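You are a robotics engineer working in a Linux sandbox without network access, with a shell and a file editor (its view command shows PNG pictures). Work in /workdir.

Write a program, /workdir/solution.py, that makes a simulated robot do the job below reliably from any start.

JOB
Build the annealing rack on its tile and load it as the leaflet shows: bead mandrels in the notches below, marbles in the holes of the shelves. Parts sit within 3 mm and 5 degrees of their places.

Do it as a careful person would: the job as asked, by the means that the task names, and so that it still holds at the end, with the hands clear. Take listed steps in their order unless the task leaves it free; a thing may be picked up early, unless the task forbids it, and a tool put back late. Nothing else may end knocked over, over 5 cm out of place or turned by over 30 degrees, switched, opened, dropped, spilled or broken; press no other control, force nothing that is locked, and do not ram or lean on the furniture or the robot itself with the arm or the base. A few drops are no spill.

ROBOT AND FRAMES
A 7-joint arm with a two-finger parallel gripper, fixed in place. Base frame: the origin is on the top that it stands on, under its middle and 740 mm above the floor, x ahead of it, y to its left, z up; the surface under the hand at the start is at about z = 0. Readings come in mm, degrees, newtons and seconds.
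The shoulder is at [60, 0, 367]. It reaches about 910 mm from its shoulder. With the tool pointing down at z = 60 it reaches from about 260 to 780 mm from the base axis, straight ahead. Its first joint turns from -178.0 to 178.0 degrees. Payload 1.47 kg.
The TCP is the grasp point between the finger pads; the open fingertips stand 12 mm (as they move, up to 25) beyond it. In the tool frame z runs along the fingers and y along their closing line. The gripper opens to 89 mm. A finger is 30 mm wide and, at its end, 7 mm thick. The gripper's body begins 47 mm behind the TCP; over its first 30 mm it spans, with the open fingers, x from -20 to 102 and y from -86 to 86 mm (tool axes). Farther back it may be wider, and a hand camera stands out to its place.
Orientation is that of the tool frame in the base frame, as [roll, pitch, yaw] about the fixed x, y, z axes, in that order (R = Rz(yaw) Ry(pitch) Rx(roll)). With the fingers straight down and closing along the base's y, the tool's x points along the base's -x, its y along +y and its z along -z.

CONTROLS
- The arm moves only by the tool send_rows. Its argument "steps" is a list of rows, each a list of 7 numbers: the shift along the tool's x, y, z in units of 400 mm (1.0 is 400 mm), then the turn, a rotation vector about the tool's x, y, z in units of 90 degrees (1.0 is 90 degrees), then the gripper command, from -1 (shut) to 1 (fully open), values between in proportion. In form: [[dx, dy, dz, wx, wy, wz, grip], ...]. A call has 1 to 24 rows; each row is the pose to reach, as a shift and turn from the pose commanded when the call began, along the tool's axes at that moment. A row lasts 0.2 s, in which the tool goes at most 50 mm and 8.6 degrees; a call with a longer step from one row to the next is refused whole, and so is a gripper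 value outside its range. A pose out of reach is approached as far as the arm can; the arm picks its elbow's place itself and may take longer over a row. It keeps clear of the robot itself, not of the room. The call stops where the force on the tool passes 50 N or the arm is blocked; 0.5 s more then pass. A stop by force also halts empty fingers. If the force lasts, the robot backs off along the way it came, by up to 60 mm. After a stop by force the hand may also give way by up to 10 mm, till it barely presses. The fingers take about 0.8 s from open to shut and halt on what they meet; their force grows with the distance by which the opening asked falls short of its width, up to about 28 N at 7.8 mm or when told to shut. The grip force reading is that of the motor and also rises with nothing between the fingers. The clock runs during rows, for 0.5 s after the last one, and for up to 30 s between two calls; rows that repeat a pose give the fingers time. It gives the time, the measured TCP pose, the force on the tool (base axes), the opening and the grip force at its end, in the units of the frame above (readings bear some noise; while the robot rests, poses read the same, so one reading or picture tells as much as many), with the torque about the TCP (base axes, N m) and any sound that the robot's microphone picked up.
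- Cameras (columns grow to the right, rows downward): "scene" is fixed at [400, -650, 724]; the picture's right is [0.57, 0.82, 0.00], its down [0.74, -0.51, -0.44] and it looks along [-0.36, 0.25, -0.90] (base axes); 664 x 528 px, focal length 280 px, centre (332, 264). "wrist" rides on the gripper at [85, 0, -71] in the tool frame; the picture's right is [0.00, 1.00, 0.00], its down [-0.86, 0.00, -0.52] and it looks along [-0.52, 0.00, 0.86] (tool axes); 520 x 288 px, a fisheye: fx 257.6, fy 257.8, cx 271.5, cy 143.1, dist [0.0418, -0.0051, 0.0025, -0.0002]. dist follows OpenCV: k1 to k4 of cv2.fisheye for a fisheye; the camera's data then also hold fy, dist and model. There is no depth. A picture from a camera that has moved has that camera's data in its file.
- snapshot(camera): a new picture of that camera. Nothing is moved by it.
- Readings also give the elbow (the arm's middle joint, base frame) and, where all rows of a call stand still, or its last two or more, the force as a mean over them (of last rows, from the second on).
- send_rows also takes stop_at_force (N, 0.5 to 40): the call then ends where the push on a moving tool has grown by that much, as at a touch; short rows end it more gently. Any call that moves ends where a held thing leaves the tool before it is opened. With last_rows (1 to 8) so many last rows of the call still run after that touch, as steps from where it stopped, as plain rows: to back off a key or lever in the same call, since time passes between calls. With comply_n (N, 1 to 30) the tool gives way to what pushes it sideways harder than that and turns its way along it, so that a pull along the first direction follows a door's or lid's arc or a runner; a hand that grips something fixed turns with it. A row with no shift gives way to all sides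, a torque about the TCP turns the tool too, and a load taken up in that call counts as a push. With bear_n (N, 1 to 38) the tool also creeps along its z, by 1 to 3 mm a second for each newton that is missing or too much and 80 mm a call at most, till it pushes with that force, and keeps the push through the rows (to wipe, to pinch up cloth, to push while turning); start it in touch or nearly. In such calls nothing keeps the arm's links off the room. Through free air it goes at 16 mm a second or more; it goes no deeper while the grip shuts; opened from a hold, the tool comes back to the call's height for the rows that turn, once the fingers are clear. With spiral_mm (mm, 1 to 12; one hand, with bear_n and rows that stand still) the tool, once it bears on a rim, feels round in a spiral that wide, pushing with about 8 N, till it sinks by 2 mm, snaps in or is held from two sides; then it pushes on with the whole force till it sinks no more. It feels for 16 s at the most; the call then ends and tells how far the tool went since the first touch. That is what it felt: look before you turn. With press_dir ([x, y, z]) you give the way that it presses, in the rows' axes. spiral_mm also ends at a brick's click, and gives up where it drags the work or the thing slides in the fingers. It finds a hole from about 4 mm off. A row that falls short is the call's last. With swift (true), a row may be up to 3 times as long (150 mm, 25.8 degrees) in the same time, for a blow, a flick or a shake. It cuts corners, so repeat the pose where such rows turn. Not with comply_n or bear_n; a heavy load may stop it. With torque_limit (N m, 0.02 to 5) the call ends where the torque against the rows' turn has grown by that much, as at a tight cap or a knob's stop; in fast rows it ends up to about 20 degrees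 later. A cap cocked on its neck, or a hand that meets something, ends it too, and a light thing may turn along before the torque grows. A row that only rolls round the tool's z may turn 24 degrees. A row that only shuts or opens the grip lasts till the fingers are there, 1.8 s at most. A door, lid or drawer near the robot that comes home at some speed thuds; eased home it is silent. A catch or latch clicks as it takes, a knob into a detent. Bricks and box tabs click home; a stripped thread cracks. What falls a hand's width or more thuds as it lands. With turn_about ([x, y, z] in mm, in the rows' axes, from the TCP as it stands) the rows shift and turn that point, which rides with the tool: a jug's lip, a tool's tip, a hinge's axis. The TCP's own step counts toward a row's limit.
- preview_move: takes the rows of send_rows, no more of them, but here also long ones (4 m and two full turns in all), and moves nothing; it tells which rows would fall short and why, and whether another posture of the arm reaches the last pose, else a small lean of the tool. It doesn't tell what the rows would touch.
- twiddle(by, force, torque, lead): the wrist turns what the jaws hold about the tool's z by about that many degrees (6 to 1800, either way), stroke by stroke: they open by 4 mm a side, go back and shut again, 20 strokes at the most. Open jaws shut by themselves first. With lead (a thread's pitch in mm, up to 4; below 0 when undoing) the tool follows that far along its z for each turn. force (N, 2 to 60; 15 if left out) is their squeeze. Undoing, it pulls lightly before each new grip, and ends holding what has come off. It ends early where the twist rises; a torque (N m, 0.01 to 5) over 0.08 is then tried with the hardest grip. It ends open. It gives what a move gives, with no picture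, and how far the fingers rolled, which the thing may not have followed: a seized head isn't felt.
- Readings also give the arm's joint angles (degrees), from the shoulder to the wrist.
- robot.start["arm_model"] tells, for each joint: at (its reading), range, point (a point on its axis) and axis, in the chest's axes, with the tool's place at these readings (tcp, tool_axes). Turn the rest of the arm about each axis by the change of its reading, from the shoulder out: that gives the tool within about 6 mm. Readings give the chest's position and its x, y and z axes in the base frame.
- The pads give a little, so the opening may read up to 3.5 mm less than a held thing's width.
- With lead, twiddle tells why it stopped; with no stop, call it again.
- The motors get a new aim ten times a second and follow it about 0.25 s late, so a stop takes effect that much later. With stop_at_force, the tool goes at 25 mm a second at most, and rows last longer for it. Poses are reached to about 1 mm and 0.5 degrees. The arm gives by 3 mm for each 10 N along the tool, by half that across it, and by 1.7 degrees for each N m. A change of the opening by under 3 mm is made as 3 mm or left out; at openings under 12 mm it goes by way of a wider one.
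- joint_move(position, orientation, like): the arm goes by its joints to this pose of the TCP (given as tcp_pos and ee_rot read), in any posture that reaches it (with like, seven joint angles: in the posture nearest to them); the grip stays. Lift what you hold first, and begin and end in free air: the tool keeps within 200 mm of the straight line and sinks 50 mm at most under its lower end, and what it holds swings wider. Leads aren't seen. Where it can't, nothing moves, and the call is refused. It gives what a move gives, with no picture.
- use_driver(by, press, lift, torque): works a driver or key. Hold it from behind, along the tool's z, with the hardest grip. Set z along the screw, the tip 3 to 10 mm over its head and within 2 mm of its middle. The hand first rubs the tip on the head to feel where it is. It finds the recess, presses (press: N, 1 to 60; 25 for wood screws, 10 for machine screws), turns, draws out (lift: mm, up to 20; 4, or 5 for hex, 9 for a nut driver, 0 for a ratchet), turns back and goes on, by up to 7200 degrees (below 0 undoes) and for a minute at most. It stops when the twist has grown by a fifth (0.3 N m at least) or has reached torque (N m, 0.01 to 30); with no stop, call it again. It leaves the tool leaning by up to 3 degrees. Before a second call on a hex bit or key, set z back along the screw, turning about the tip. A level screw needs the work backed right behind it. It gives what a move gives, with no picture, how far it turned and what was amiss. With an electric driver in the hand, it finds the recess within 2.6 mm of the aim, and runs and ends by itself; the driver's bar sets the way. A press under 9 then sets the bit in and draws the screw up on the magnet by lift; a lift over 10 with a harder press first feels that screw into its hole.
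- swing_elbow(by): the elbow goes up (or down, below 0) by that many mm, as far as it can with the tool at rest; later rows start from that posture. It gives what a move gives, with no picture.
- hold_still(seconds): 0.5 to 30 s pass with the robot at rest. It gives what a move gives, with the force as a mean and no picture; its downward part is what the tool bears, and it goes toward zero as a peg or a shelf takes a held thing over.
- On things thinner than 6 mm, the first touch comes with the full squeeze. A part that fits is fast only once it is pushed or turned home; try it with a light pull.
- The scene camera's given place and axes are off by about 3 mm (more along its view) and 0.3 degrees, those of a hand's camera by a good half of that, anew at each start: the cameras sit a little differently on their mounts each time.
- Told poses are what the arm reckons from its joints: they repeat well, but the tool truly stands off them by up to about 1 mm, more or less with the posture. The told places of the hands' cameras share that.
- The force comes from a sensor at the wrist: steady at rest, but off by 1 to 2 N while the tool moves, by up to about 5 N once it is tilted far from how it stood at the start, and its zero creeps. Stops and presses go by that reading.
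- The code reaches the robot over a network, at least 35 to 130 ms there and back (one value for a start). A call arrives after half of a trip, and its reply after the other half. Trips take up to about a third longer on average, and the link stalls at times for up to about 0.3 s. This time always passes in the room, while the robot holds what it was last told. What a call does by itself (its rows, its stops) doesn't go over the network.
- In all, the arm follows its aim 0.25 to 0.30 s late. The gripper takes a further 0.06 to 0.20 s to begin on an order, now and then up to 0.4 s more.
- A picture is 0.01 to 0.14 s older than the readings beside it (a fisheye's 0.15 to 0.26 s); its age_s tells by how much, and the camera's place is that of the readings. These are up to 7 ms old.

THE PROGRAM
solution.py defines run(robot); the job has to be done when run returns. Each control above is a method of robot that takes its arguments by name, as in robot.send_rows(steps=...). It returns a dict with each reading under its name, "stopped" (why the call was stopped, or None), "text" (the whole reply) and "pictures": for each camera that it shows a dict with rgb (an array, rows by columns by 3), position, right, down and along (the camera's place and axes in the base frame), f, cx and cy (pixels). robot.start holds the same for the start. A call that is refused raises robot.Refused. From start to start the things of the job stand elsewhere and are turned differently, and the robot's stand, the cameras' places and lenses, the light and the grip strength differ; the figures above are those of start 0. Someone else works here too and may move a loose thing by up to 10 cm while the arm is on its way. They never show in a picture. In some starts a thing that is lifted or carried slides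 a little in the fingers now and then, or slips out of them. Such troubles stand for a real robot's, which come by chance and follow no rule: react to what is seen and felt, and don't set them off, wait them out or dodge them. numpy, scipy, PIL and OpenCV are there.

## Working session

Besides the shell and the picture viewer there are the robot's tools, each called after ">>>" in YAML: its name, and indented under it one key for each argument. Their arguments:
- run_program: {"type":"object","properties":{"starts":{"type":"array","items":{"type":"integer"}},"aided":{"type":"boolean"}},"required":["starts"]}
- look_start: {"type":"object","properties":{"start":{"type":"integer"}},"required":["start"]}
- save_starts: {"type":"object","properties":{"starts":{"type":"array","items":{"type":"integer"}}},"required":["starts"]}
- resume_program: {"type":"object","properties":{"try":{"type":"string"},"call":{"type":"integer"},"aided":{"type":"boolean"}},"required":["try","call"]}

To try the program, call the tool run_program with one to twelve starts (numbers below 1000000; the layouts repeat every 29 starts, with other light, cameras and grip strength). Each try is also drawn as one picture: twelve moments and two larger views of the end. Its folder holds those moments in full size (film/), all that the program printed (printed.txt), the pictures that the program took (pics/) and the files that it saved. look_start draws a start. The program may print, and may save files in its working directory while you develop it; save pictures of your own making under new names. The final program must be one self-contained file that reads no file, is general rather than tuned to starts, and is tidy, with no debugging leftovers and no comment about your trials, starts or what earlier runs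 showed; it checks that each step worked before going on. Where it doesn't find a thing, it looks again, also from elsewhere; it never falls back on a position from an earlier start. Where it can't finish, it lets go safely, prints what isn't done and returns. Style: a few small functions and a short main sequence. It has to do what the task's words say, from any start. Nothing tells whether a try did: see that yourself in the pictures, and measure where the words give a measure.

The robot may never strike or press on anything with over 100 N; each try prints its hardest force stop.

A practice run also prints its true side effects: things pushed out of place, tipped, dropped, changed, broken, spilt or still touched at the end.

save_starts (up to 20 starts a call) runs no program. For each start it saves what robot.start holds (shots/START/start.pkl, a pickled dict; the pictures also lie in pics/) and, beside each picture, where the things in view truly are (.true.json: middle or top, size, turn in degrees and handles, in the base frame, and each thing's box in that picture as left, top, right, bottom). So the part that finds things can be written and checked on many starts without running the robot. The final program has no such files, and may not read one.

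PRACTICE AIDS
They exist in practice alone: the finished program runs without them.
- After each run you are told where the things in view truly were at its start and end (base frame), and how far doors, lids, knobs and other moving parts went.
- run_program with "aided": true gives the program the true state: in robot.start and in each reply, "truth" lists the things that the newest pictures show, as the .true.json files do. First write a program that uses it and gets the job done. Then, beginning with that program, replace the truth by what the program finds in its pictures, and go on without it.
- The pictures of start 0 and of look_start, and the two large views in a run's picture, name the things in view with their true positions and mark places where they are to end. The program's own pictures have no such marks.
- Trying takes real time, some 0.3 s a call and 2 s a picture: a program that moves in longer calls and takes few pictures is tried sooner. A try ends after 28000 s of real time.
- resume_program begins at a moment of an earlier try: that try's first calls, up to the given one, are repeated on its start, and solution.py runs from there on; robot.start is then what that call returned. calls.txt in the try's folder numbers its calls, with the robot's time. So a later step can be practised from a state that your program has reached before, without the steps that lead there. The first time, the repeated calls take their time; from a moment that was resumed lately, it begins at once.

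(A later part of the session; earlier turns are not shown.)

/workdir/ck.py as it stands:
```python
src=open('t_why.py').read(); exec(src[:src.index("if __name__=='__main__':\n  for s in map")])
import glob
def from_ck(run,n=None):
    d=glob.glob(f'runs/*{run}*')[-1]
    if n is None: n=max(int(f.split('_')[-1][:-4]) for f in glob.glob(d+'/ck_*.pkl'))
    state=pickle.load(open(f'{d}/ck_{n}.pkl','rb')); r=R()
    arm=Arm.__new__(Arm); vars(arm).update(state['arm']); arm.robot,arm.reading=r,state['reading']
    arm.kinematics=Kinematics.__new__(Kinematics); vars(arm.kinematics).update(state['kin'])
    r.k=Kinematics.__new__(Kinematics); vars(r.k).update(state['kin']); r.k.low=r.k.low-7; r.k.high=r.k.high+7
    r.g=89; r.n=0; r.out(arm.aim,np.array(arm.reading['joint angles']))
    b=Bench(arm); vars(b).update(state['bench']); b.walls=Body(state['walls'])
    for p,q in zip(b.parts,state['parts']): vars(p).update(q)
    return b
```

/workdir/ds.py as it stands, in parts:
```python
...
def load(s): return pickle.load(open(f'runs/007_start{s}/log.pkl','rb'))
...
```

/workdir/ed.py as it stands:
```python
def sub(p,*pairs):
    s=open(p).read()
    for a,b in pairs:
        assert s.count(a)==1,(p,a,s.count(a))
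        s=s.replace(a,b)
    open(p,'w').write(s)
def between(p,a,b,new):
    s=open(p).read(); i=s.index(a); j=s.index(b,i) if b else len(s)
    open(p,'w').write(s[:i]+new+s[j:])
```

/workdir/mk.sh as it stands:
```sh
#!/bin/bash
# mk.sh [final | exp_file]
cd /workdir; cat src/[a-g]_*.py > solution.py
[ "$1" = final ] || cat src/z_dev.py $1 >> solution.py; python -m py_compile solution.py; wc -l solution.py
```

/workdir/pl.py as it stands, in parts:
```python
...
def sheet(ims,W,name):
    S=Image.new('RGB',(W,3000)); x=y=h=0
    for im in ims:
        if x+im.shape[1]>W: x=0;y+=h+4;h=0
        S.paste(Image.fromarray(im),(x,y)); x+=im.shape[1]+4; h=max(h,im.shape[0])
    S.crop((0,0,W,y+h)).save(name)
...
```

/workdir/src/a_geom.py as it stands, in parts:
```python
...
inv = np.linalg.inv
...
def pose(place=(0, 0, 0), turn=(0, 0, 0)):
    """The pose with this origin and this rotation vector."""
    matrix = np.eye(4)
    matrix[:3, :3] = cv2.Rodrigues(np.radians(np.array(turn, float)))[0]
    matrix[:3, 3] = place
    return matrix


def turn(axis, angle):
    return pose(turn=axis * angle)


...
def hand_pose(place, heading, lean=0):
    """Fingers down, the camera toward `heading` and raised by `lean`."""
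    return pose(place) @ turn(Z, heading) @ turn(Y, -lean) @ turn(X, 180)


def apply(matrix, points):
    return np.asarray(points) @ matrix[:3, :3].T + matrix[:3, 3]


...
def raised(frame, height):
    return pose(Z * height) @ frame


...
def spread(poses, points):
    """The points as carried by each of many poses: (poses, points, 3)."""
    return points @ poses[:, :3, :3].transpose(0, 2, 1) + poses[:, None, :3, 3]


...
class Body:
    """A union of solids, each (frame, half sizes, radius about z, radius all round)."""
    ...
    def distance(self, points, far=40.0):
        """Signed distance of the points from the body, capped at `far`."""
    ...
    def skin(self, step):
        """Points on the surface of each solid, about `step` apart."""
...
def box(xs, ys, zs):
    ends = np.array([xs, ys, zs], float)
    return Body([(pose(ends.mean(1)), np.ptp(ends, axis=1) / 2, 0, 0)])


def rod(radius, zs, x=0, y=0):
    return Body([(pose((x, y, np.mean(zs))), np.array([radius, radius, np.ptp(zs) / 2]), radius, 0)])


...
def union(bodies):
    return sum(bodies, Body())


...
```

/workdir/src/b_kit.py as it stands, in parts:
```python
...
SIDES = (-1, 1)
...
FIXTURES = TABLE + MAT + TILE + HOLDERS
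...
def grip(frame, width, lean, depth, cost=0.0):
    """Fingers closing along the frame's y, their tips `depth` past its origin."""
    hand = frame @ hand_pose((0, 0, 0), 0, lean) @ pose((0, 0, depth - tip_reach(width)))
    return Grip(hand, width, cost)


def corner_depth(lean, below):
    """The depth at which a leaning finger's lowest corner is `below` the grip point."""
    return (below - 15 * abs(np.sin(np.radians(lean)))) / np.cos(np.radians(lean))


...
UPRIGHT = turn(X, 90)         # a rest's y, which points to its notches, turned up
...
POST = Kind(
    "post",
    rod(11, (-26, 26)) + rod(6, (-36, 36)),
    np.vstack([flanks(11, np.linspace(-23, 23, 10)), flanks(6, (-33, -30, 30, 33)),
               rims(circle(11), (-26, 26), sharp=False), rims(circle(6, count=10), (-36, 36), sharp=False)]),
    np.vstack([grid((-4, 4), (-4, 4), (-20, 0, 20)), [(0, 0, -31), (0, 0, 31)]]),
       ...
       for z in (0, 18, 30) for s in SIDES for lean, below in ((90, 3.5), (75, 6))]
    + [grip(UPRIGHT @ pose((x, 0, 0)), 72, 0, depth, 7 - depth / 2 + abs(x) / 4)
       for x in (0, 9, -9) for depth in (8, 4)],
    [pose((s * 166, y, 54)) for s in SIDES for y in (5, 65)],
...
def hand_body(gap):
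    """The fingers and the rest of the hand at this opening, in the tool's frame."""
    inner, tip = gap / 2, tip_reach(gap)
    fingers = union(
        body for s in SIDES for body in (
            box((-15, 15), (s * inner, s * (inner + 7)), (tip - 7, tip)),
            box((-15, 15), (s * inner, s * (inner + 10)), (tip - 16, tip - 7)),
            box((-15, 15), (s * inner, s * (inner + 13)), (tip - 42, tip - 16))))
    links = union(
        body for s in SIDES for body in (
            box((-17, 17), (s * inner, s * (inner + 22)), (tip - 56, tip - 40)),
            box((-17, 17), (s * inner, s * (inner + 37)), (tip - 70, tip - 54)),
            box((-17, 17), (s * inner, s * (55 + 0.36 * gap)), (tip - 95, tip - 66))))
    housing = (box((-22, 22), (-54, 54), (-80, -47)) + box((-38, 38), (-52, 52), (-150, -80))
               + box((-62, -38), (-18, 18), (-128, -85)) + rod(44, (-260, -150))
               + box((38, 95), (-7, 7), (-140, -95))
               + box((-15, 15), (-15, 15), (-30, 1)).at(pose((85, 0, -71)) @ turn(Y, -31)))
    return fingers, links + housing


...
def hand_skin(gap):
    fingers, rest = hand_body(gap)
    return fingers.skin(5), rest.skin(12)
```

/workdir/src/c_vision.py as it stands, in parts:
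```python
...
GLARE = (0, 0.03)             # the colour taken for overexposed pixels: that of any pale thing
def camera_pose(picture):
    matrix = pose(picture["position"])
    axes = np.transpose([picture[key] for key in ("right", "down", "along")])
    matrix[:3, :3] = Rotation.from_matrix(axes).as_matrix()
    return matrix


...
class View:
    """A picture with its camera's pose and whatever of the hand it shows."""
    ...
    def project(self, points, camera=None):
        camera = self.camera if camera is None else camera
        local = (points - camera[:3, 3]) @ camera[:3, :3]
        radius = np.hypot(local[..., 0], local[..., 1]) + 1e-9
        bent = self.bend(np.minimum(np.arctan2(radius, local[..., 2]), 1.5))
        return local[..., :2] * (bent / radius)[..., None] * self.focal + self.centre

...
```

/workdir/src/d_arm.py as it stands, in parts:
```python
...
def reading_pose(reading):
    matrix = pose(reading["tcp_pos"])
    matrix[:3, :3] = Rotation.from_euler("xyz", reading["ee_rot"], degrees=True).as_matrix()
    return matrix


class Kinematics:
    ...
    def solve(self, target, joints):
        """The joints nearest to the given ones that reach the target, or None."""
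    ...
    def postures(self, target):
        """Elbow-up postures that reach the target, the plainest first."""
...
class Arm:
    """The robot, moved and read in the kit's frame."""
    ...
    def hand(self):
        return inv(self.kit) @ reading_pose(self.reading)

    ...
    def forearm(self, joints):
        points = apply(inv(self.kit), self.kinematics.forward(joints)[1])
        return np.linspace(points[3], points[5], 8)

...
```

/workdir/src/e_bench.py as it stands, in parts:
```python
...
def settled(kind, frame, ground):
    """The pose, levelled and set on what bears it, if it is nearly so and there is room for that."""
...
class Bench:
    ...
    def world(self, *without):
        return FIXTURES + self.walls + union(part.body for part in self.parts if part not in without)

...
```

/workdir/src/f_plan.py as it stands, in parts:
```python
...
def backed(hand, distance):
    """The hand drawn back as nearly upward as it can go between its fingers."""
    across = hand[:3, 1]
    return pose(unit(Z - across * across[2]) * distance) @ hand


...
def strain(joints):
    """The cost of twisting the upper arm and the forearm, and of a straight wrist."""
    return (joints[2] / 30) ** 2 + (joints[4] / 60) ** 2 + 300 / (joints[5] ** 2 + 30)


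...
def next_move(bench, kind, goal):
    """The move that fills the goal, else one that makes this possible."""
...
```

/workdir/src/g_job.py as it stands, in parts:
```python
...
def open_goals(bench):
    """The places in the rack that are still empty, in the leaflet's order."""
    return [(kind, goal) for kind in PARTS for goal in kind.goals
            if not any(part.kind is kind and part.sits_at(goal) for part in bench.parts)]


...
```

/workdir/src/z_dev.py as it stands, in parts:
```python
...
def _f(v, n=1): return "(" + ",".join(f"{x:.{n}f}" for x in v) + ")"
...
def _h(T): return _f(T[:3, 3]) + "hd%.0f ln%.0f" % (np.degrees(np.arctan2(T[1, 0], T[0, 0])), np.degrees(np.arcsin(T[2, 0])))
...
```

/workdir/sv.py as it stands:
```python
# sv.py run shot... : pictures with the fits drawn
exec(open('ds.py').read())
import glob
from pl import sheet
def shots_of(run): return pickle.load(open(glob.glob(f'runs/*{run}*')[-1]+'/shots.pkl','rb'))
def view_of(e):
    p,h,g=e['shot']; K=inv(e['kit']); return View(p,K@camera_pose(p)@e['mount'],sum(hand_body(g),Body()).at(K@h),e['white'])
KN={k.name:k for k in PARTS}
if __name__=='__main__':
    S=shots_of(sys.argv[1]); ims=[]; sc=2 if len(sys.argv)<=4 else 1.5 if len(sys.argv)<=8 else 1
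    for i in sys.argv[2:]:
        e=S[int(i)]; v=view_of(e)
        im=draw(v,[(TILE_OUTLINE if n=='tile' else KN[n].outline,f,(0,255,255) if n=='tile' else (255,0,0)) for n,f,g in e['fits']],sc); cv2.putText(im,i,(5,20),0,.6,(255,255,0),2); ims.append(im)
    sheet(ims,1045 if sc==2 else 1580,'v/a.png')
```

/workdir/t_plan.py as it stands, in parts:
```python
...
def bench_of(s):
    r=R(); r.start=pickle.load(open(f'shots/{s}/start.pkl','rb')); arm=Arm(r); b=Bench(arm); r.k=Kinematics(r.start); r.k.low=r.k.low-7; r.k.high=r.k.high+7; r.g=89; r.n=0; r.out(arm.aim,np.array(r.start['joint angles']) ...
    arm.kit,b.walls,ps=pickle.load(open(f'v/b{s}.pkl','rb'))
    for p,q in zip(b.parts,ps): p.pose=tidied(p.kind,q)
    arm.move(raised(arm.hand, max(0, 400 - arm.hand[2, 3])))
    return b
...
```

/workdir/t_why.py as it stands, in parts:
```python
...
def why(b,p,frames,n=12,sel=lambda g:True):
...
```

View /workdir/v/a.png

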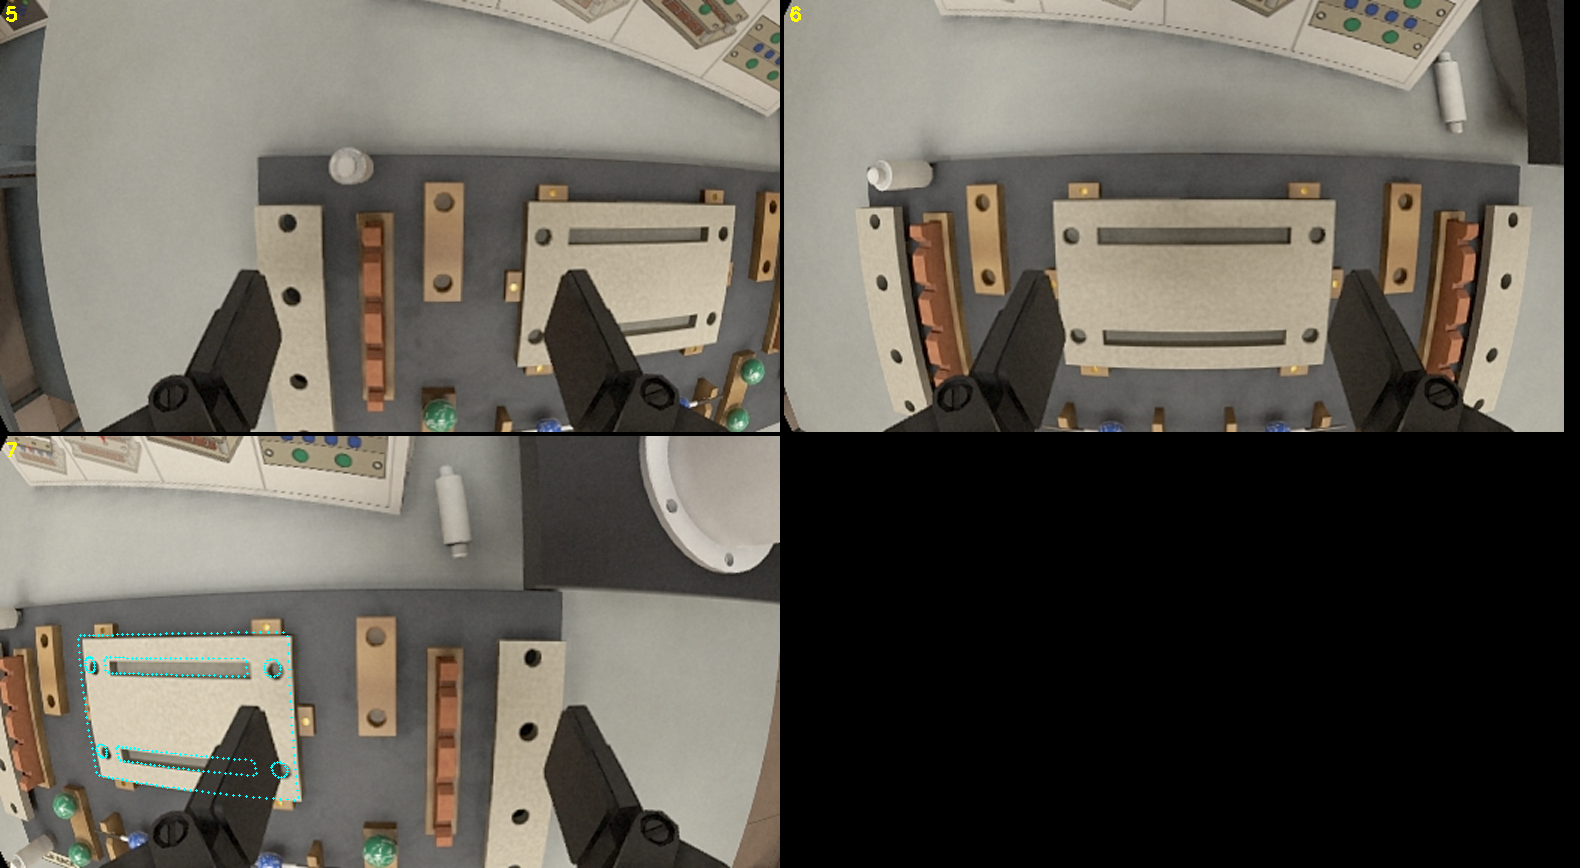

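```bash
cd /workdir && cat > t1.py <<'E'
exec(open('ck.py').read())
b=from_ck('016_start16'); arm=b.arm
p=[p for p in b.parts if p.kind is POST and not p.placed][0]; o=b.world(p)
def worst(h,gap):
    out=[]
    for pts in hand_skin(gap):
        P=spread(np.array([backed(h,d) for d in (0,12,30)]),pts); D=o.distance(P,30); i=np.unravel_index(D.argmin(),D.shape); out.append('%.1f at %s tool %s'%(D[i],_f(P[i]),_f(pts[i[1]])))
    return out
for roll in (15,22,26,30):
  for z,lean in ((0,90),(18,90),(30,90),(18,75),(30,75),(30,65)):
    for s in SIDES:
        g=grip(pose((0,0,z)),22,s*lean,corner_depth(90-lean,2.5))
        for a in (roll,-roll,180+roll,180-roll):
            h=p.pose@turn(Z,a)@g.hand
            if h[2,2]<-.7 and h[0,2]>0 and h[1,0]<0:
                q=next(arm.kinematics.postures(arm.kit@h),None)
                print(roll,z,lean,_h(h),*worst(h,27),None if q is None else _f(q))
E
python t1.py
```

```text
15 0 90 hd-83 ln-0 ro-15 3.5 at (207,143,4) tool (15,20,25) -10.7 at (272,148,89) tool (17,-65,-41) (-88,14,2,172,-7,10,-86)
15 18 90 hd-83 ln-0 ro-15 3.5 at (209,125,4) tool (15,20,25) -10.8 at (264,129,87) tool (17,-54,-41) (-78,14,1,172,8,9,-91)
15 30 90 hd-83 ln-0 ro-15 3.5 at (211,113,4) tool (15,20,25) -12.2 at (266,117,87) tool (17,-54,-41) (-75,14,2,172,13,10,-92)
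15 18 75 hd-79 ln-14 ro-15 3.5 at (209,125,3) tool (15,20,25) -13.5 at (267,113,84) tool (17,-54,-41) (-70,14,-3,168,-36,19,-45)
15 30 75 hd-79 ln-14 ro-15 3.5 at (211,113,3) tool (15,20,25) -12.5 at (267,112,87) tool (6,-54,-41) (-66,14,-3,167,-32,19,-45)
15 30 65 hd-76 ln-24 ro-15 3.5 at (211,112,3) tool (15,20,25) -10.8 at (265,115,78) tool (-6,-50,-29) (-56,17,-3,163,-35,29,-34)
22 0 90 hd-83 ln-0 ro-22 0.7 at (187,170,30) tool (-15,26,-8) -5.7 at (262,147,94) tool (17,-65,-41) (-84,16,-0,166,-1,20,-90)
22 18 90 hd-83 ln-0 ro-22 1.2 at (210,125,1) tool (15,20,25) -5.7 at (264,129,94) tool (17,-65,-41) (-79,16,0,166,5,20,-90)
22 30 90 hd-83 ln-0 ro-22 1.2 at (212,113,1) tool (15,20,25) -5.7 at (266,117,94) tool (17,-65,-41) (-76,16,1,166,8,20,-90)
22 18 75 hd-77 ln-14 ro-22 1.2 at (210,125,1) tool (15,20,25) -8.2 at (268,113,92) tool (17,-65,-41) (-68,17,-2,163,-21,26,-59)
22 30 75 hd-77 ln-14 ro-22 1.2 at (212,113,1) tool (15,20,25) -5.5 at (267,112,94) tool (6,-65,-41) (-65,17,-2,162,-18,27,-59)
22 30 65 hd-73 ln-23 ro-22 1.2 at (212,113,1) tool (15,20,25) -4.7 at (259,104,77) tool (6,-50,-29) (-57,20,-2,158,-25,34,-46)
26 0 90 hd-83 ln-0 ro-26 -0.5 at (185,170,27) tool (-15,26,-8) -2.8 at (256,147,97) tool (17,-65,-41) (-84,18,-0,162,-1,26,-90)
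26 18 90 hd-83 ln-0 ro-26 -0.0 at (211,125,-0) tool (15,20,25) -3.3 at (259,129,97) tool (17,-65,-41) (-79,18,0,162,4,26,-90)
26 30 90 hd-83 ln-0 ro-26 -0.0 at (213,113,-0) tool (15,20,25) -3.3 at (260,117,97) tool (17,-65,-41) (-77,18,1,162,7,26,-90)
26 18 75 hd-76 ln-13 ro-26 -0.0 at (211,125,-0) tool (15,20,25) -5.8 at (262,112,94) tool (17,-65,-41) (-68,19,-1,160,-16,31,-64)
26 30 75 hd-76 ln-13 ro-26 -0.0 at (212,113,-0) tool (15,20,25) -3.2 at (261,111,97) tool (6,-65,-41) (-66,19,-1,159,-14,31,-64)
26 30 65 hd-72 ln-22 ro-26 -0.0 at (213,113,-0) tool (15,20,25) -1.1 at (260,109,99) tool (-6,-65,-41) (-58,22,-2,155,-21,38,-52)
30 0 90 hd-83 ln-0 ro-30 -1.5 at (184,170,25) tool (-15,26,-8) 0.2 at (173,171,26) tool (-17,36,-15) (-84,20,-0,159,-0,31,-90)
30 18 90 hd-83 ln-0 ro-30 -1.2 at (212,125,-1) tool (15,20,25) 1.1 at (253,128,99) tool (17,-65,-41) (-80,20,0,158,3,31,-90)
30 30 90 hd-83 ln-0 ro-30 -1.2 at (213,113,-1) tool (15,20,25) -0.3 at (254,116,99) tool (17,-65,-41) (-77,21,1,158,6,31,-89)
30 18 75 hd-75 ln-13 ro-30 -1.2 at (212,125,-1) tool (15,20,25) -2.3 at (256,111,96) tool (17,-65,-41) (-68,22,-1,156,-13,35,-68)
30 30 75 hd-75 ln-13 ro-30 -1.2 at (213,113,-1) tool (15,20,25) -1.0 at (255,110,99) tool (6,-65,-41) (-66,22,-1,156,-11,36,-67)
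30 30 65 hd-70 ln-21 ro-30 -1.2 at (213,113,-1) tool (15,20,25) 0.7 at (257,98,97) tool (6,-65,-41) (-58,24,-1,152,-17,41,-56)
```

```bash
cd /workdir && python - <<'E'
from ed import *
sub('src/b_kit.py',
("""    + [grip(UPRIGHT @ pose((x, 0, 0)), 72, 0, depth, 7 - depth / 2 + abs(x) / 4)
       for x in (0, 9, -9) for depth in (8, 4)],""",
"""    + [grip(UPRIGHT @ pose((x, 0, 0), Z * skew), 72, 0, depth, 7 - depth / 2 + abs(x) / 4 + abs(skew) / 3)
       for x in (0, 9, -9) for depth in (8, 4) for skew in (0, 8, -8)],"""))
sub('src/f_plan.py',
('''    """The cost of twisting the upper arm and the forearm, and of a straight wrist."""
    return (joints[2] / 30) ** 2 + (joints[4] / 60) ** 2 + 300 / (joints[5] ** 2 + 30)''',
'''    """The cost of twisting the upper arm and the forearm."""
    return (joints[2] / 30) ** 2 + (joints[4] / 60) ** 2'''))
E
cat > t1.py <<'E'
exec(open('ck.py').read())
b=from_ck('016_start16'); arm=b.arm
p=[p for p in b.parts if p.kind is POST and not p.placed][0]
why(b,p,p.pose@np.array(POST.symmetries),8)
for i in range(4):
    m=next_move(b,*open_goals(b)[0]); n=arm.robot.n; act(b,m)
    print('  ',m.part.kind.name,_f(m.source[:3,3]),_f(m.target[:3,3]),m.grip.width,'c%.1f'%m.cost,_h(m.source@m.grip.hand),'|',_h(m.target@m.grip.hand),_f(m.q),arm.robot.n-n)
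E
python t1.py
```

```text
   c3.0 w72 (224,160,21) hd-173 ln0 ro0 (5.0,-1.7) (-63,24,-6,160,147,4,-132) True True
   c5.0 w72 (224,160,25) hd-173 ln0 ro0 (8.2,-1.7) (-65,23,-4,160,147,3,-132) True True
   c5.7 w72 (224,160,21) hd179 ln0 ro0 (5.0,-0.1) (-63,24,-6,160,147,4,-124) True True
   c7.7 w72 (224,160,25) hd179 ln0 ro0 (9.0,1.9) (-64,23,-4,160,147,3,-124) True True
   c7.9 w72 (215,159,21) hd179 ln0 ro0 (5.0,0.4) (-66,24,-4,158,146,3,-124) True True
   c7.9 w72 (233,161,21) hd179 ln0 ro0 (4.3,-2.7) (-61,23,-7,161,148,5,-125) True True
   c8.9 w22 (214,159,30) hd-83 ln-0 ro-30 (-2.3,-0.4) (-84,21,-0,159,-0,31,-90) True True
   c9.9 w72 (215,159,25) hd179 ln0 ro0 (7.6,0.4) (-62,23,-5,160,140,3,-115) True TrueTraceback (most recent call last):
  File "/workdir/t1.py", line 6, in <module>
    m=next_move(b,*open_goals(b)[0]); n=arm.robot.n; act(b,m)
  File "<string>", line 147, in next_move
Trouble: no post can be taken
```

```bash
cd /workdir && cat > t1.py <<'E'
exec(open('ck.py').read())
b=from_ck('016_start16'); arm=b.arm
p=[p for p in b.parts if p.kind is POST and not p.placed][0]; o=b.world(p)
def worst(h,gap,o):
    pts=hand_skin(gap)[1]
    P=spread(np.array([backed(h,d) for d in (0,12,30)]),pts); D=o.distance(P,30); i=np.unravel_index(D.argmin(),D.shape); return '%.1f at %s tool %s'%(D[i],_f(P[i]),_f(pts[i[1]]))
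lf=Body(b.walls.solids[:1]); st=Body(b.walls.solids[1:])
for hd in (179,175,171):
  for dx in (0,-4):
    for ln in (0,-7):
        h=hand_pose((224.4+dx,160,25),hd,ln); print(hd,dx,ln,worst(h,78,lf),'|',worst(h,78,st),'|',worst(h,78,FIXTURES))
E
python t1.py
```

```text
179 0 0 1.8 at (187,213,105) tool (38,52,-80) | 5.0 at (261,107,105) tool (-38,-52,-80) | 30.0 at (240,99,65) tool (-17,-61,-40)
179 0 -7 -0.7 at (194,215,102) tool (22,54,-80) | 9.1 at (253,212,109) tool (-38,52,-80) | 30.0 at (235,99,67) tool (-17,-61,-40)
179 -4 0 0.9 at (194,212,105) tool (27,52,-80) | 5.0 at (257,107,105) tool (-38,-52,-80) | 30.0 at (236,99,65) tool (-17,-61,-40)
179 -4 -7 -4.5 at (195,244,131) tool (17,83,-79) | 10.1 at (249,212,109) tool (-38,52,-80) | 30.0 at (231,99,67) tool (-17,-61,-40)
175 0 0 -0.9 at (191,215,105) tool (38,52,-80) | 2.7 at (251,212,95) tool (-22,54,-58) | 30.0 at (236,98,65) tool (-17,-61,-40)
175 0 -7 -2.7 at (182,216,100) tool (38,52,-80) | 8.5 at (245,212,86) tool (-22,54,-47) | 30.0 at (231,98,67) tool (-17,-61,-40)
175 -4 0 -0.3 at (187,215,105) tool (38,52,-80) | 5.0 at (254,105,105) tool (-38,-52,-80) | 30.0 at (232,98,65) tool (-17,-61,-40)
175 -4 -7 -2.3 at (188,215,101) tool (27,52,-80) | 9.1 at (253,209,109) tool (-38,52,-80) | 30.0 at (227,98,67) tool (-17,-61,-40)
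171 0 0 0.0 at (195,217,105) tool (38,52,-80) | -0.9 at (255,210,95) tool (-22,54,-58) | 30.0 at (232,97,65) tool (-17,-61,-40)
171 0 -7 -5.8 at (186,219,100) tool (38,52,-80) | 4.9 at (249,211,86) tool (-22,54,-47) | 30.0 at (227,98,67) tool (-17,-61,-40)
171 -4 0 -2.8 at (191,217,105) tool (38,52,-80) | 3.1 at (251,210,95) tool (-22,54,-58) | 30.0 at (228,97,65) tool (-17,-61,-40)
171 -4 -7 -5.1 at (182,219,100) tool (38,52,-80) | 8.9 at (245,211,86) tool (-22,54,-47) | 30.0 at (223,98,67) tool (-17,-61,-40)
```

```bash
cd /workdir && python - <<'E'
from ed import *
sub('src/b_kit.py',
("box((-22, 22), (-54, 54), (-80, -47)) + box((-38, 38), (-52, 52), (-150, -80))",
 "box((-22, 22), (-54, 54), (-150, -47)) + union(rod(38, (-150, -80), 0, s * 12) for s in SIDES)"))
E
cat > t1.py <<'E'
exec(open('ds.py').read())
from pl import sheet
out=[]
for s in range(35):
    st=pickle.load(open(f'shots/{s}/start.pkl','rb')); p=st['pictures']['scene']; v=View(p,camera_pose(p)); T=reading_pose(st); c=apply(T,(0,0,-90)); u=v.project(c)
    if 50<u[0]<614 and 50<u[1]<478: out.append((np.linalg.norm(c-v.eye),s,v,T,u))
ims=[]
for d,s,v,T,u in sorted(out,key=lambda r:r[0])[:4]:
    k=int(d/70); r=int(280*150/d); im=cv2.warpAffine(v.picture['rgb'],np.float32([[190/r,0,190-u[0]*190/r],[0,190/r,190-u[1]*190/r]]),(380,380),flags=cv2.INTER_CUBIC); im2=im.copy()
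    for sol in hand_body(89)[1].solids:
        P=(v.project(apply(T,Body([sol]).skin(5)))-u)*190/r+190; cv2.polylines(im2,[cv2.convexHull(np.int32(P))],True,(255,0,0),1)
    ims+=[im,im2]; print(s,round(d),apply(inv(T),v.eye).round())
sheet(ims,1580,'v/a.png')
E
python t1.py
```

```text
14 260 [ -73. -217. -212.]
10 278 [ -73.  215. -249.]
4 317 [  11.  288. -223.]
21 347 [  37.  291. -276.]
```

View /workdir/v/a.png

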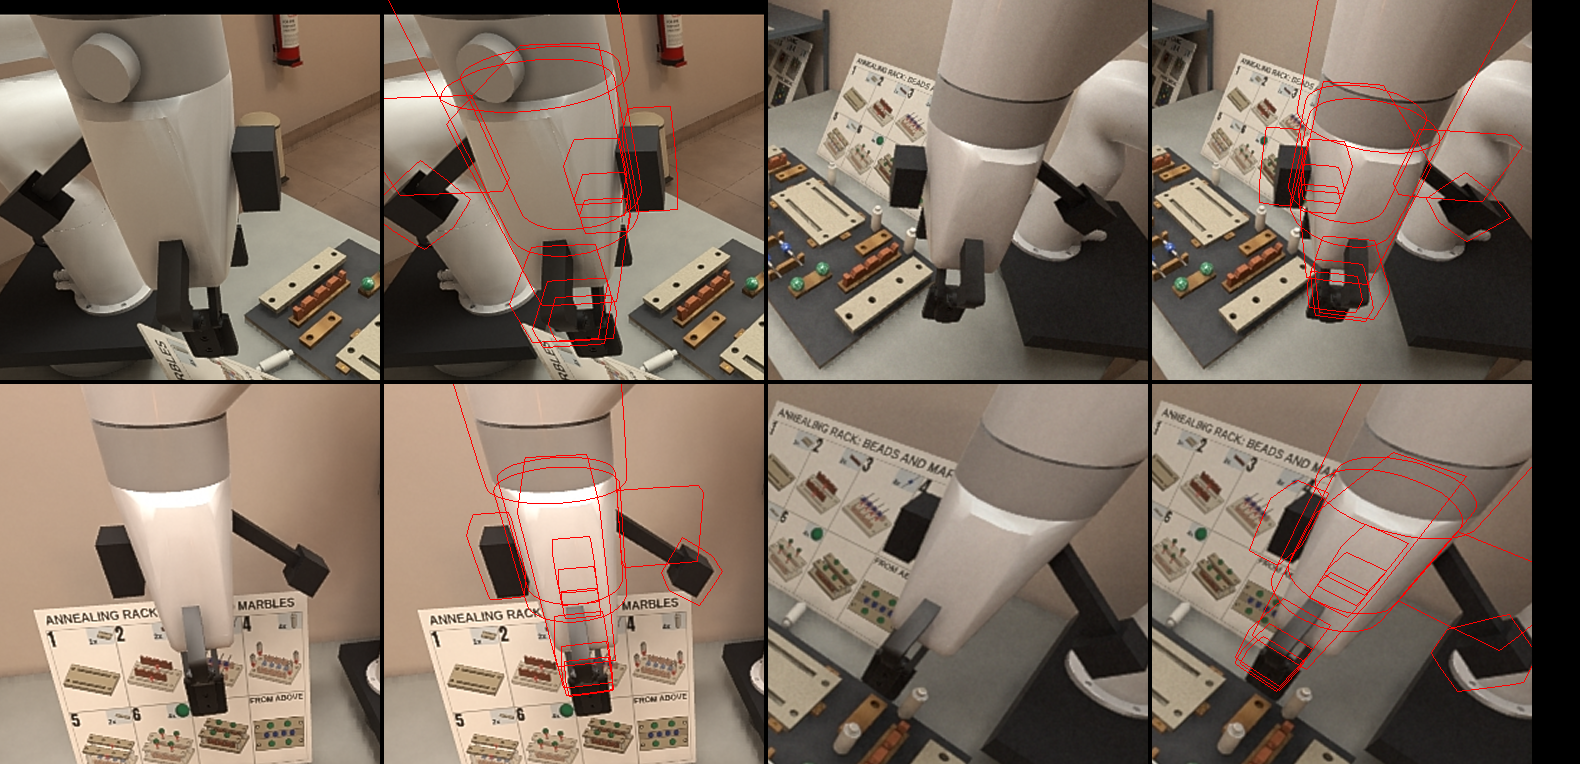

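```bash
cd /workdir && python - <<'E'
from ed import *
sub('src/b_kit.py',("box((-17, 17), (s * inner, s * (55 + 0.36 * gap))","box((-10, 10), (s * inner, s * (55 + 0.36 * gap))"))
E
cat > t1.py <<'E'
exec(open('ck.py').read())
b=from_ck('016_start16'); arm=b.arm
p=[p for p in b.parts if p.kind is POST and not p.placed][0]
why(b,p,p.pose@np.array(POST.symmetries),8)
for i in range(4):
    m=next_move(b,*open_goals(b)[0]); n=arm.robot.n; act(b,m)
    print('  ',m.part.kind.name,_f(m.source[:3,3]),_f(m.target[:3,3]),m.grip.width,'c%.1f'%m.cost,_h(m.source@m.grip.hand),'|',_h(m.target@m.grip.hand),_f(m.q),arm.robot.n-n)
E
python t1.py
```

```text
   c3.0 w72 (224,160,21) hd-173 ln0 ro0 (5.0,0.4) (-63,24,-6,160,147,4,-132) True True
   c5.0 w72 (224,160,25) hd-173 ln0 ro0 (8.2,0.4) (-65,23,-4,160,147,3,-132) True True
   c5.7 w72 (224,160,21) hd179 ln0 ro0 (5.0,1.1) (-63,24,-6,160,147,4,-124) True True
   c7.7 w72 (224,160,25) hd179 ln0 ro0 (9.0,5.1) (-64,23,-4,160,147,3,-124) True True
   c7.9 w72 (215,159,21) hd179 ln0 ro0 (5.0,0.4) (-66,24,-4,158,146,3,-124) True True
   c7.9 w72 (233,161,21) hd179 ln0 ro0 (4.3,-2.7) (-61,23,-7,161,148,5,-125) True True
   c8.6 w72 (230,161,23) hd179 ln-15 ro2 (2.1,-2.0) (-95,18,1,172,-30,6,28) True True
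   c8.9 w22 (214,159,30) hd-83 ln-0 ro-30 (-2.3,-0.4) (-84,21,-0,159,-0,31,-90) True True
      row out of reach (-150,-4,62,160,-170,-22,174)
      row out of reach (-150,-4,62,160,-170,-22,174)
      row out of reach (-150,-4,62,160,-170,-22,174)
      row out of reach (-150,-4,62,160,-170,-22,174)
      row out of reach (-150,-4,62,160,-170,-22,174)
      row out of reach (-150,-4,62,160,-170,-22,174)
      row out of reach (-167,19,51,172,-107,16,82)
      row out of reach (-167,19,51,172,-107,16,82)
   post (224,160,11) (440,-170,10) 72 c23.2 hd179 ln0 ro0 | hd-98 ln0 ro0 (-168,34,48,169,-117,28,86) 4
   post (440,-170,10) (380,-110,36) 22 c17.2 hd180 ln45 ro-0 | hd-90 ln-45 ro0 (36,38,-4,128,-46,52,163) 2
   post (380,-110,36) (91,-40,56) 22 c0.2 hd-90 ln0 ro0 | hd180 ln0 ro0 (-2,11,-0,165,0,4,-2) 2
   shelf (-278,-40,32) (0,40,88) 50 c0.6 hd-90 ln-0 ro-0 | hd180 ln0 ro0 (-72,72,0,50,0,58,-72) 2
```

```bash
cd /workdir && cat > t1.py <<'E'
exec(open('ck.py').read())
b=from_ck('016_start16'); arm=b.arm; k=arm.kinematics; W=b.world()
for hd in (179,-1):
  h=hand_pose((224.4,160,25),hd,0)
  for q in k.postures(arm.kit@h):
    print(hd,_f(q))
    for z in range(10,300,10):
        q=k.solve(arm.kit@raised(h,z),q)
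        if q is None: print('   fail',z); break
        if z%40==0: print('   ',z,_f(q),'fore %.0f'%W.distance(arm.forearm(q),99).min(),'hand %.0f'%W.distance(apply(raised(h,z),sum(hand_body(72),Body()).skin(12))).min())
E
python t1.py
```

```text
179 (-64,23,-4,160,147,3,-124)
    40 (-92,11,26,165,134,-7,-110) fore 99 hand 9
    80 (-132,5,53,160,167,-17,-155) fore 99 hand 10
   fail 100
179 (-104,23,4,160,-147,3,138)
    40 (-76,12,-26,165,-134,-7,124) fore 96 hand 9
   fail 80
-1 (-64,23,-4,160,147,3,56)
    40 (-92,12,26,165,134,-7,71) fore 99 hand -16
    80 (-131,5,53,160,167,-17,25) fore 99 hand -16
   fail 100
-1 (-104,23,4,160,-147,3,-42)
    40 (-76,12,-26,165,-135,-7,-55) fore 96 hand -16
    80 (-36,5,-53,160,-167,-17,-11) fore 99 hand -16
    120 (24,17,-121,162,-150,-30,-33) fore 99 hand -16
    160 (26,30,-128,162,-145,-43,-42) fore 99 hand -16
    200 (26,39,-133,160,-145,-55,-45) fore 99 hand -16
    240 (25,46,-137,156,-147,-65,-46) fore 99 hand -16
    280 (23,49,-140,151,-149,-73,-47) fore 99 hand -16
```

```bash
cd /workdir
export OMP_NUM_THREADS=1 OPENBLAS_NUM_THREADS=1; ./mk.sh
(timeout 570 python t_plan.py 0 1 2 3 4 5 6 7 8 9 10 11 > a.txt 2>&1 &  timeout 570 python t_plan.py 12 13 14 15 17 18 19 20 21 22 23 24 26 27 28 > b.txt 2>&1; wait); cat a.txt b.txt | cut -c1-150 | grep -vE "^   (rest|mandrel|marble|post) .* c[0-3]\.[0-9] .*legs[34]$" | tr -s ' ' | awk '/^S/{printf "\n%s:",$0;next}{printf " %s;",$0}'
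```

```text
1503 solution.py

S 0:  post (-33,137,11) (-380,-170,36) 22 c19.4 hd99 ln35 ro-0 | hd-90 ln-55 ro0 10s ;  post (25,137,17) (-380,-170,10) 22 c5.0 hd-88 ln1 ro0 | hd-90 ln15 ro-0 13s ;  post (-380,-170,10) (-440,-90,36) 22 c16.4 hd-90 ln-45 ro0 | hd-105 ln45 ro0 9s legs3;  !! no post can be taken;
S 1:  post (29,142,11) (440,-170,36) 22 c18.6 hd95 ln35 ro-0 | hd-90 ln-55 ro0 2s ;
S 2:  post (-141,149,11) (440,-170,36) 22 c19.0 hd93 ln35 ro0 | hd-90 ln-55 ro0 2s ;
S 3:  post (167,-23,28) (380,-170,36) 22 c17.8 hd-180 ln-28 ro0 | hd-60 ln55 ro0 45s legs3;  rest (120,12,30) (440,-70,6) 36 c22.7 hd89 ln0 ro-34 | hd0 ln0 ro0 18s (28,20,-1,152,-94,32,-106) legs3;  rest (440,-70,6) (220,-150,84) 36 c18.4 hd0 ln-30 ro0 | hd0 ln60 ro0 11s ;  rest (220,-150,84) (0,-40,37) 12 c23.8 hd90 ln-60 ro0 | hd0 ln30 ro0 0s (38,18,-13,165,159,64,3) ;  post (380,-170,36) (-91,40,56) 22 c0.1 hd-90 ln0 ro0 | hd180 ln0 ro0 3s ;  post (-205,80,50) (91,40,56) 22 c0.2 hd-165 ln-0 ro-0 | hd180 ln0 ro0 3s ;  post (53,95,50) (-91,-40,56) 22 c0.2 hd180 ln0 ro-0 | hd180 ln0 ro0 3s ;  post (211,84,50) (91,-40,56) 22 c5.9 hd-120 ln-30 ro0 | hd180 ln-30 ro0 3s ;
S 4:
S 5:  row out of reach (27,3,16,171,-8,6,-174);  row out of reach (27,3,16,171,-8,6,-174);  rest (128,-247,6) (400,-110,6) 36 c19.0 hd-176 ln-0 ro-0 | hd90 ln0 ro0 16s ;  rest (400,-110,6) (440,-170,70) 36 c18.9 hd90 ln45 ro0 | hd0 ln-45 ro0 11s ;  rest (440,-170,70) (440,-90,18) 12 c23.6 hd90 ln-45 ro0 | hd180 ln45 ro-0 5s (35,10,19,164,-167,39,-7) ;  post (39,150,11) (440,-170,36) 22 c18.6 hd87 ln35 ro-0 | hd-90 ln-55 ro0 2s ;  post (-65,147,11) (380,-170,10) 22 c7.1 hd-91 ln0 ro0 | hd-90 ln0 ro0 5s ;  post (380,-170,10) (220,-170,50) 22 c16.3 hd-90 ln-45 ro0 | hd-120 ln45 ro0 1s legs3;
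S 6:  post (-96,137,11) (440,-170,36) 22 c21.9 hd-105 ln-25 ro0 | hd150 ln65 ro0 3s ;  post (254,147,11) (440,-170,36) 22 c17.8 hd90 ln35 ro0 | hd-90 ln-55 ro0 2s ;  shelf (-278,-40,32) (0,-40,88) 50 c17.2 hd-86 ln14 ro17 | hd-176 ln14 ro17 1s ;
S 7:
S 8:  post (201,-219,25) (440,-170,36) 22 c13.7 hd-90 ln-45 ro0 | hd-90 ln45 ro0 0s !! there is no clear way;  post (201,-219,25) (440,-170,36) 22 c14.6 hd-90 ln-45 ro0 | hd-90 ln45 ro0 1s !! there is no clear way;  post (201,-219,25) (440,-170,36) 22 c14.7 hd-90 ln-45 ro0 | hd-75 ln45 ro0 1s legs3;
S 9:  post (161,136,21) (440,-170,36) 22 c19.2 hd-89 ln1 ro0 | hd-90 ln-65 ro0 2s ;
S 10:
S 11:  post (100,137,11) (440,-90,36) 22 c24.4 hd-88 ln-25 ro0 | hd165 ln65 ro0 3s ;  shelf (-278,-40,32) (0,-40,88) 50 c11.9 hd-86 ln15 ro13 | hd-176 ln15 ro14 1s ;
S 12:  post (242,149,11) (440,-170,36) 22 c17.7 hd86 ln35 ro-0 | hd-90 ln-55 ro0 1s ;  post (-226,-146,25) (440,-170,10) 72 c9.6 hd-179 ln15 ro-0 | hd-90 ln0 ro0 7s ;  post (440,-170,10) (440,-110,36) 22 c17.1 hd180 ln45 ro-0 | hd-90 ln-45 ro0 1s ;
S 13:  mandrel (-70,-130,34) (54,0,46) 20 c10.6 hd-179 ln5 ro30 | hd-90 ln-0 ro0 0s ;  post (252,146,11) (440,-170,36) 22 c17.3 hd87 ln35 ro0 | hd-90 ln-55 ro0 1s ;  post (88,145,11) (440,-110,36) 22 c25.4 hd-86 ln-25 ro0 | hd165 ln65 ro0 3s ;
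S 14:  post (186,135,11) (380,-30,36) 22 c18.7 hd74 ln35 ro0 | hd-105 ln-55 ro0 2s legs3;  post (-129,180,11) (400,-150,36) 22 c21.8 hd-176 ln-25 ro0 | hd-75 ln65 ro0 3s legs6;  shelf (-278,-40,32) (0,-40,88) 50 c11.9 hd-86 ln15 ro13 | hd-176 ln15 ro14 1s ;
S 15:  mandrel (-70,-180,33) (54,0,46) 20 c10.7 hd-180 ln-0 ro-30 | hd-90 ln-0 ro0 0s ;  post (-100,141,11) (440,-170,36) 22 c24.8 hd-84 ln-25 ro0 | hd-60 ln65 ro0 3s legs3;
S 17:
S 18:  post (-118,41,36) (380,-170,36) 22 c8.1 hd-180 ln26 ro0 | hd-90 ln-35 ro0 1s ;  post (27,137,11) (220,-170,50) 22 c19.3 hd92 ln35 ro0 | hd-105 ln-55 ro0 2s ;
S 19:  post (62,134,21) (91,-40,56) 22 c16.0 hd111 ln30 ro-13 | hd180 ln-30 ro0 1s legs3;
S 20:  mandrel (70,-130,33) (54,0,46) 20 c8.6 hd176 ln-14 ro15 | hd-90 ln-15 ro0 0s ;  post (206,143,11) (440,-170,36) 22 c17.4 hd92 ln35 ro0 | hd-90 ln-55 ro0 1s ;  post (-89,138,11) (440,-170,36) 22 c24.5 hd-91 ln-25 ro0 | hd150 ln65 ro0 3s ;  shelf (-278,-40,32) (0,-40,88) 50 c17.2 hd-86 ln14 ro17 | hd-176 ln14 ro17 1s ;
S 21:  post (-48,143,11) (440,-170,36) 22 c21.1 hd99 ln35 ro0 | hd-90 ln-55 ro0 3s ;
S 22:  post (-166,145,11) (440,-170,36) 22 c17.2 hd91 ln35 ro0 | hd-90 ln-55 ro0 1s ;
S 23:  post (-18,146,11) (440,-170,36) 22 c18.1 hd87 ln35 ro0 | hd-90 ln-55 ro0 1s ;
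S 24:  post (-140,151,11) (-220,-170,50) 22 c19.0 hd94 ln35 ro0 | hd-75 ln-55 ro0 2s ;
S 26:
S 27:  post (-1,147,11) (440,-170,36) 22 c18.3 hd94 ln35 ro-0 | hd-90 ln-55 ro0 2s ;
S 28:  mandrel (70,-180,33) (54,0,46) 20 c12.0 hd-180 ln-0 ro-30 | hd-90 ln-0 ro0 0s (-46,32,2,129,98,20,-49) ;
```

```bash
cd /workdir && cat > t1.py <<'E'
exec(open('ck.py').read())
b=from_ck('016_start0',450); arm=b.arm
p=[p for p in b.parts if p.kind is POST and p.pose[0,3]>150][0]; p.pose=settled(POST,p.pose,b.world(p)); print(_f(p.pose[:3,3],1),_f(p.pose[:3,2],2))
print('leaflet',_f(b.walls.solids[0][0]@np.r_[0,-145,75,1]),_f(b.walls.solids[0][0]@np.r_[211,-145,75,1]))
why(b,p,p.pose@np.array(POST.symmetries),14)
E
python t1.py; python sv.py 016_start0 97 7
```

```text
(204.3,124.6,11.0) (0.98,0.21,-0.00)
leaflet (81,157,6,1) (290,131,6,1)
   c1.7 w22 (193,122,30) hd12 ln15 ro0 (-3.3,-2.1) (-27,39,9,124,26,5,-58) True True
   c2.8 w22 (193,122,30) hd-168 ln-15 ro0 (-3.3,-2.1) (-27,39,9,124,26,5,122) True True
   c2.9 w22 (194,117,30) hd8 ln14 ro-15 (-3.5,3.1) (-30,41,7,115,40,26,-71) True True
   c2.9 w22 (189,121,31) hd12 ln25 ro0 (-3.3,1.2) (-47,45,33,124,64,-8,-103) True True
   c3.7 w22 (202,119,30) hd8 ln14 ro-15 (-3.5,10.3) (-29,42,7,113,39,27,-70) True True
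   c3.7 w22 (197,123,31) hd12 ln25 ro0 (-2.8,-1.0) (-45,45,32,123,60,-8,-99) True True
   c4.0 w22 (189,121,31) hd-168 ln-25 ro0 (-3.3,1.2) (-47,45,33,123,64,-8,77) True True
   c4.0 w22 (194,117,30) hd-172 ln-14 ro15 (-3.5,3.1) (-30,41,7,115,40,26,109) True True
   c4.7 w22 (198,123,33) hd12 ln15 ro0 (-3.3,-2.1) (-26,39,9,124,25,5,-57) True True
   c4.8 w22 (184,120,31) hd12 ln35 ro0 (-3.4,2.4) (-42,48,6,128,-51,-29,1) True True
   c4.8 w22 (197,123,31) hd-168 ln-25 ro0 (-2.8,-1.0) (-45,45,31,123,60,-8,81) True True
   c4.8 w22 (202,119,30) hd-172 ln-14 ro15 (-3.5,10.3) (-29,42,7,113,39,27,110) True True
   c5.2 w22 (205,119,32) hd12 ln-0 ro-15 (-3.2,13.8) (-24,46,2,102,16,42,-48) True True
   c5.6 w22 (192,122,31) hd12 ln35 ro0 (-2.3,0.1) (-42,48,6,127,-51,-28,2) True True
```

View /workdir/v/a.png

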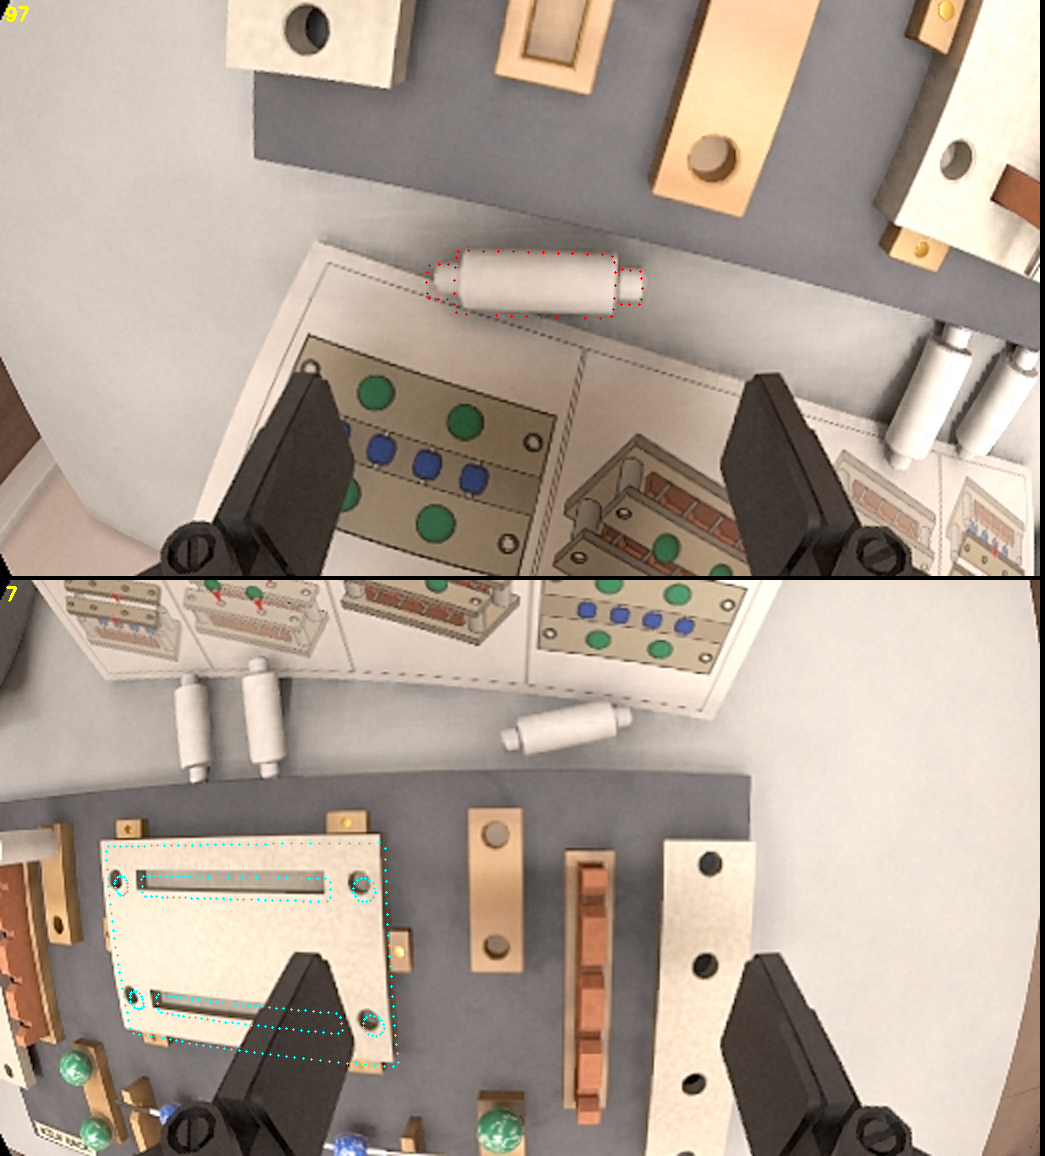

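```bash
cd /workdir && python - <<'E'
from ed import *
sub('src/b_kit.py',("for skew in (0, 8, -8)]","for skew in (0, 8, -8, 16, -16)]"))
E
cat > t1.py <<'E'
exec(open('ck.py').read())
b=from_ck('016_start0',450); arm=b.arm
p=[p for p in b.parts if p.kind is POST and p.pose[0,3]>150][0]; p.pose=settled(POST,p.pose,b.world(p))
why(b,p,p.pose@np.array(POST.symmetries),6,lambda g:g.width>50)
b=bench_of(5); arm=b.arm
old=Arm.swing
def sw(self,a,c): print('    swing',_f(a),_f(c)); old(self,a,c)
Arm.swing=sw
m=next_move(b,*open_goals(b)[0]); print(_f(m.source[:3,3]),_h(m.source@m.grip.hand)); act(b,m)
Arm.swing=old
b=bench_of(8); arm=b.arm
while True:
    m=next_move(b,*open_goals(b)[0])
    if m.cost>13: break
    act(b,m)
Arm.swing=sw
h=m.source@m.grip.hand; t=m.target@m.grip.hand
for z in (0,28,55,100,150,200): print(z,[_f(q) for q in arm.kinematics.postures(arm.kit@raised(h,z))][:2],[_f(q) for q in arm.kinematics.postures(arm.kit@raised(t,z))][:2])
try: act(b,m)
except Trouble as e: print(e,_f(arm.hand[:3,3]),_f(arm.reading['joint angles']))
E
python t1.py
```

```text
   c8.0 w72 (206,116,21) hd-86 ln0 ro0 (-2.3,16.3) (-19,44,0,111,0,26,67) True True
   c8.5 w72 (205,121,25) hd-86 ln-15 ro2 (-3.2,20.0) (-24,47,2,102,16,41,50) True True
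   c8.5 w72 (204,125,21) hd-94 ln0 ro0 (-0.8,10.2) (-18,43,0,112,0,25,76) True True
   c8.7 w72 (207,114,18) hd-86 ln-15 ro2 (-2.6,13.8) (-25,48,2,101,16,41,50) True True
   c8.9 w72 (205,121,25) hd94 ln15 ro-2 (-3.2,-0.2) (-24,47,2,102,16,41,-130) True True
   c9.2 w72 (207,114,18) hd94 ln15 ro-2 (-2.6,3.0) (-25,48,2,101,16,41,-130) True True
(-217,-20,35) hd-90 ln0 ro-0
    swing (86,55,-119,116,46,96,138) (-26,44,-0,77,0,58,-71)
    swing (86,55,-119,116,46,96,138) (30,50,-60,97,23,77,34)
    swing (30,50,-60,97,23,77,34) (-26,44,-0,77,0,58,-71)
    swing (30,50,-60,97,23,77,34) (2,47,-30,87,11,68,-19)
    swing (2,47,-30,87,11,68,-19) (-26,44,-0,77,0,58,-71)
    swing (-26,47,-0,78,0,55,-71) (-24,10,0,138,0,32,21)
0 ['(-19,78,-2,42,-13,102,-18)', '(-13,79,-18,43,1,102,-24)'] ['(0,50,-0,161,0,-76,0)', '(0,50,0,161,0,-76,0)']
28 ['(-19,74,-1,46,-13,103,-18)', '(-13,75,-17,46,-0,102,-24)'] ['(0,42,-0,165,0,-72,0)', '(0,42,0,165,0,-72,0)']
55 ['(-19,70,-1,48,-13,105,-19)', '(-13,71,-16,48,-1,104,-24)'] ['(0,33,0,169,0,-67,0)', '(0,33,0,169,0,-67,0)']
100 ['(-19,66,-1,49,-14,108,-19)', '(-13,66,-15,49,-3,107,-24)'] []
150 ['(-19,62,-1,47,-14,113,-21)', '(-13,62,-14,48,-5,112,-25)'] []
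200 ['(-19,61,-1,42,-15,120,-22)', '(-14,61,-14,42,-7,119,-26)'] ['(-48,-25,29,172,-58,-28,49)', '(48,-25,-29,172,58,-28,-49)']
    swing (-63,37,0,97,0,46,27) (-19,66,-2,49,-13,108,-19)
there is no clear way (201,-244,69) (-19,74,-2,45,-13,103,-18)
```

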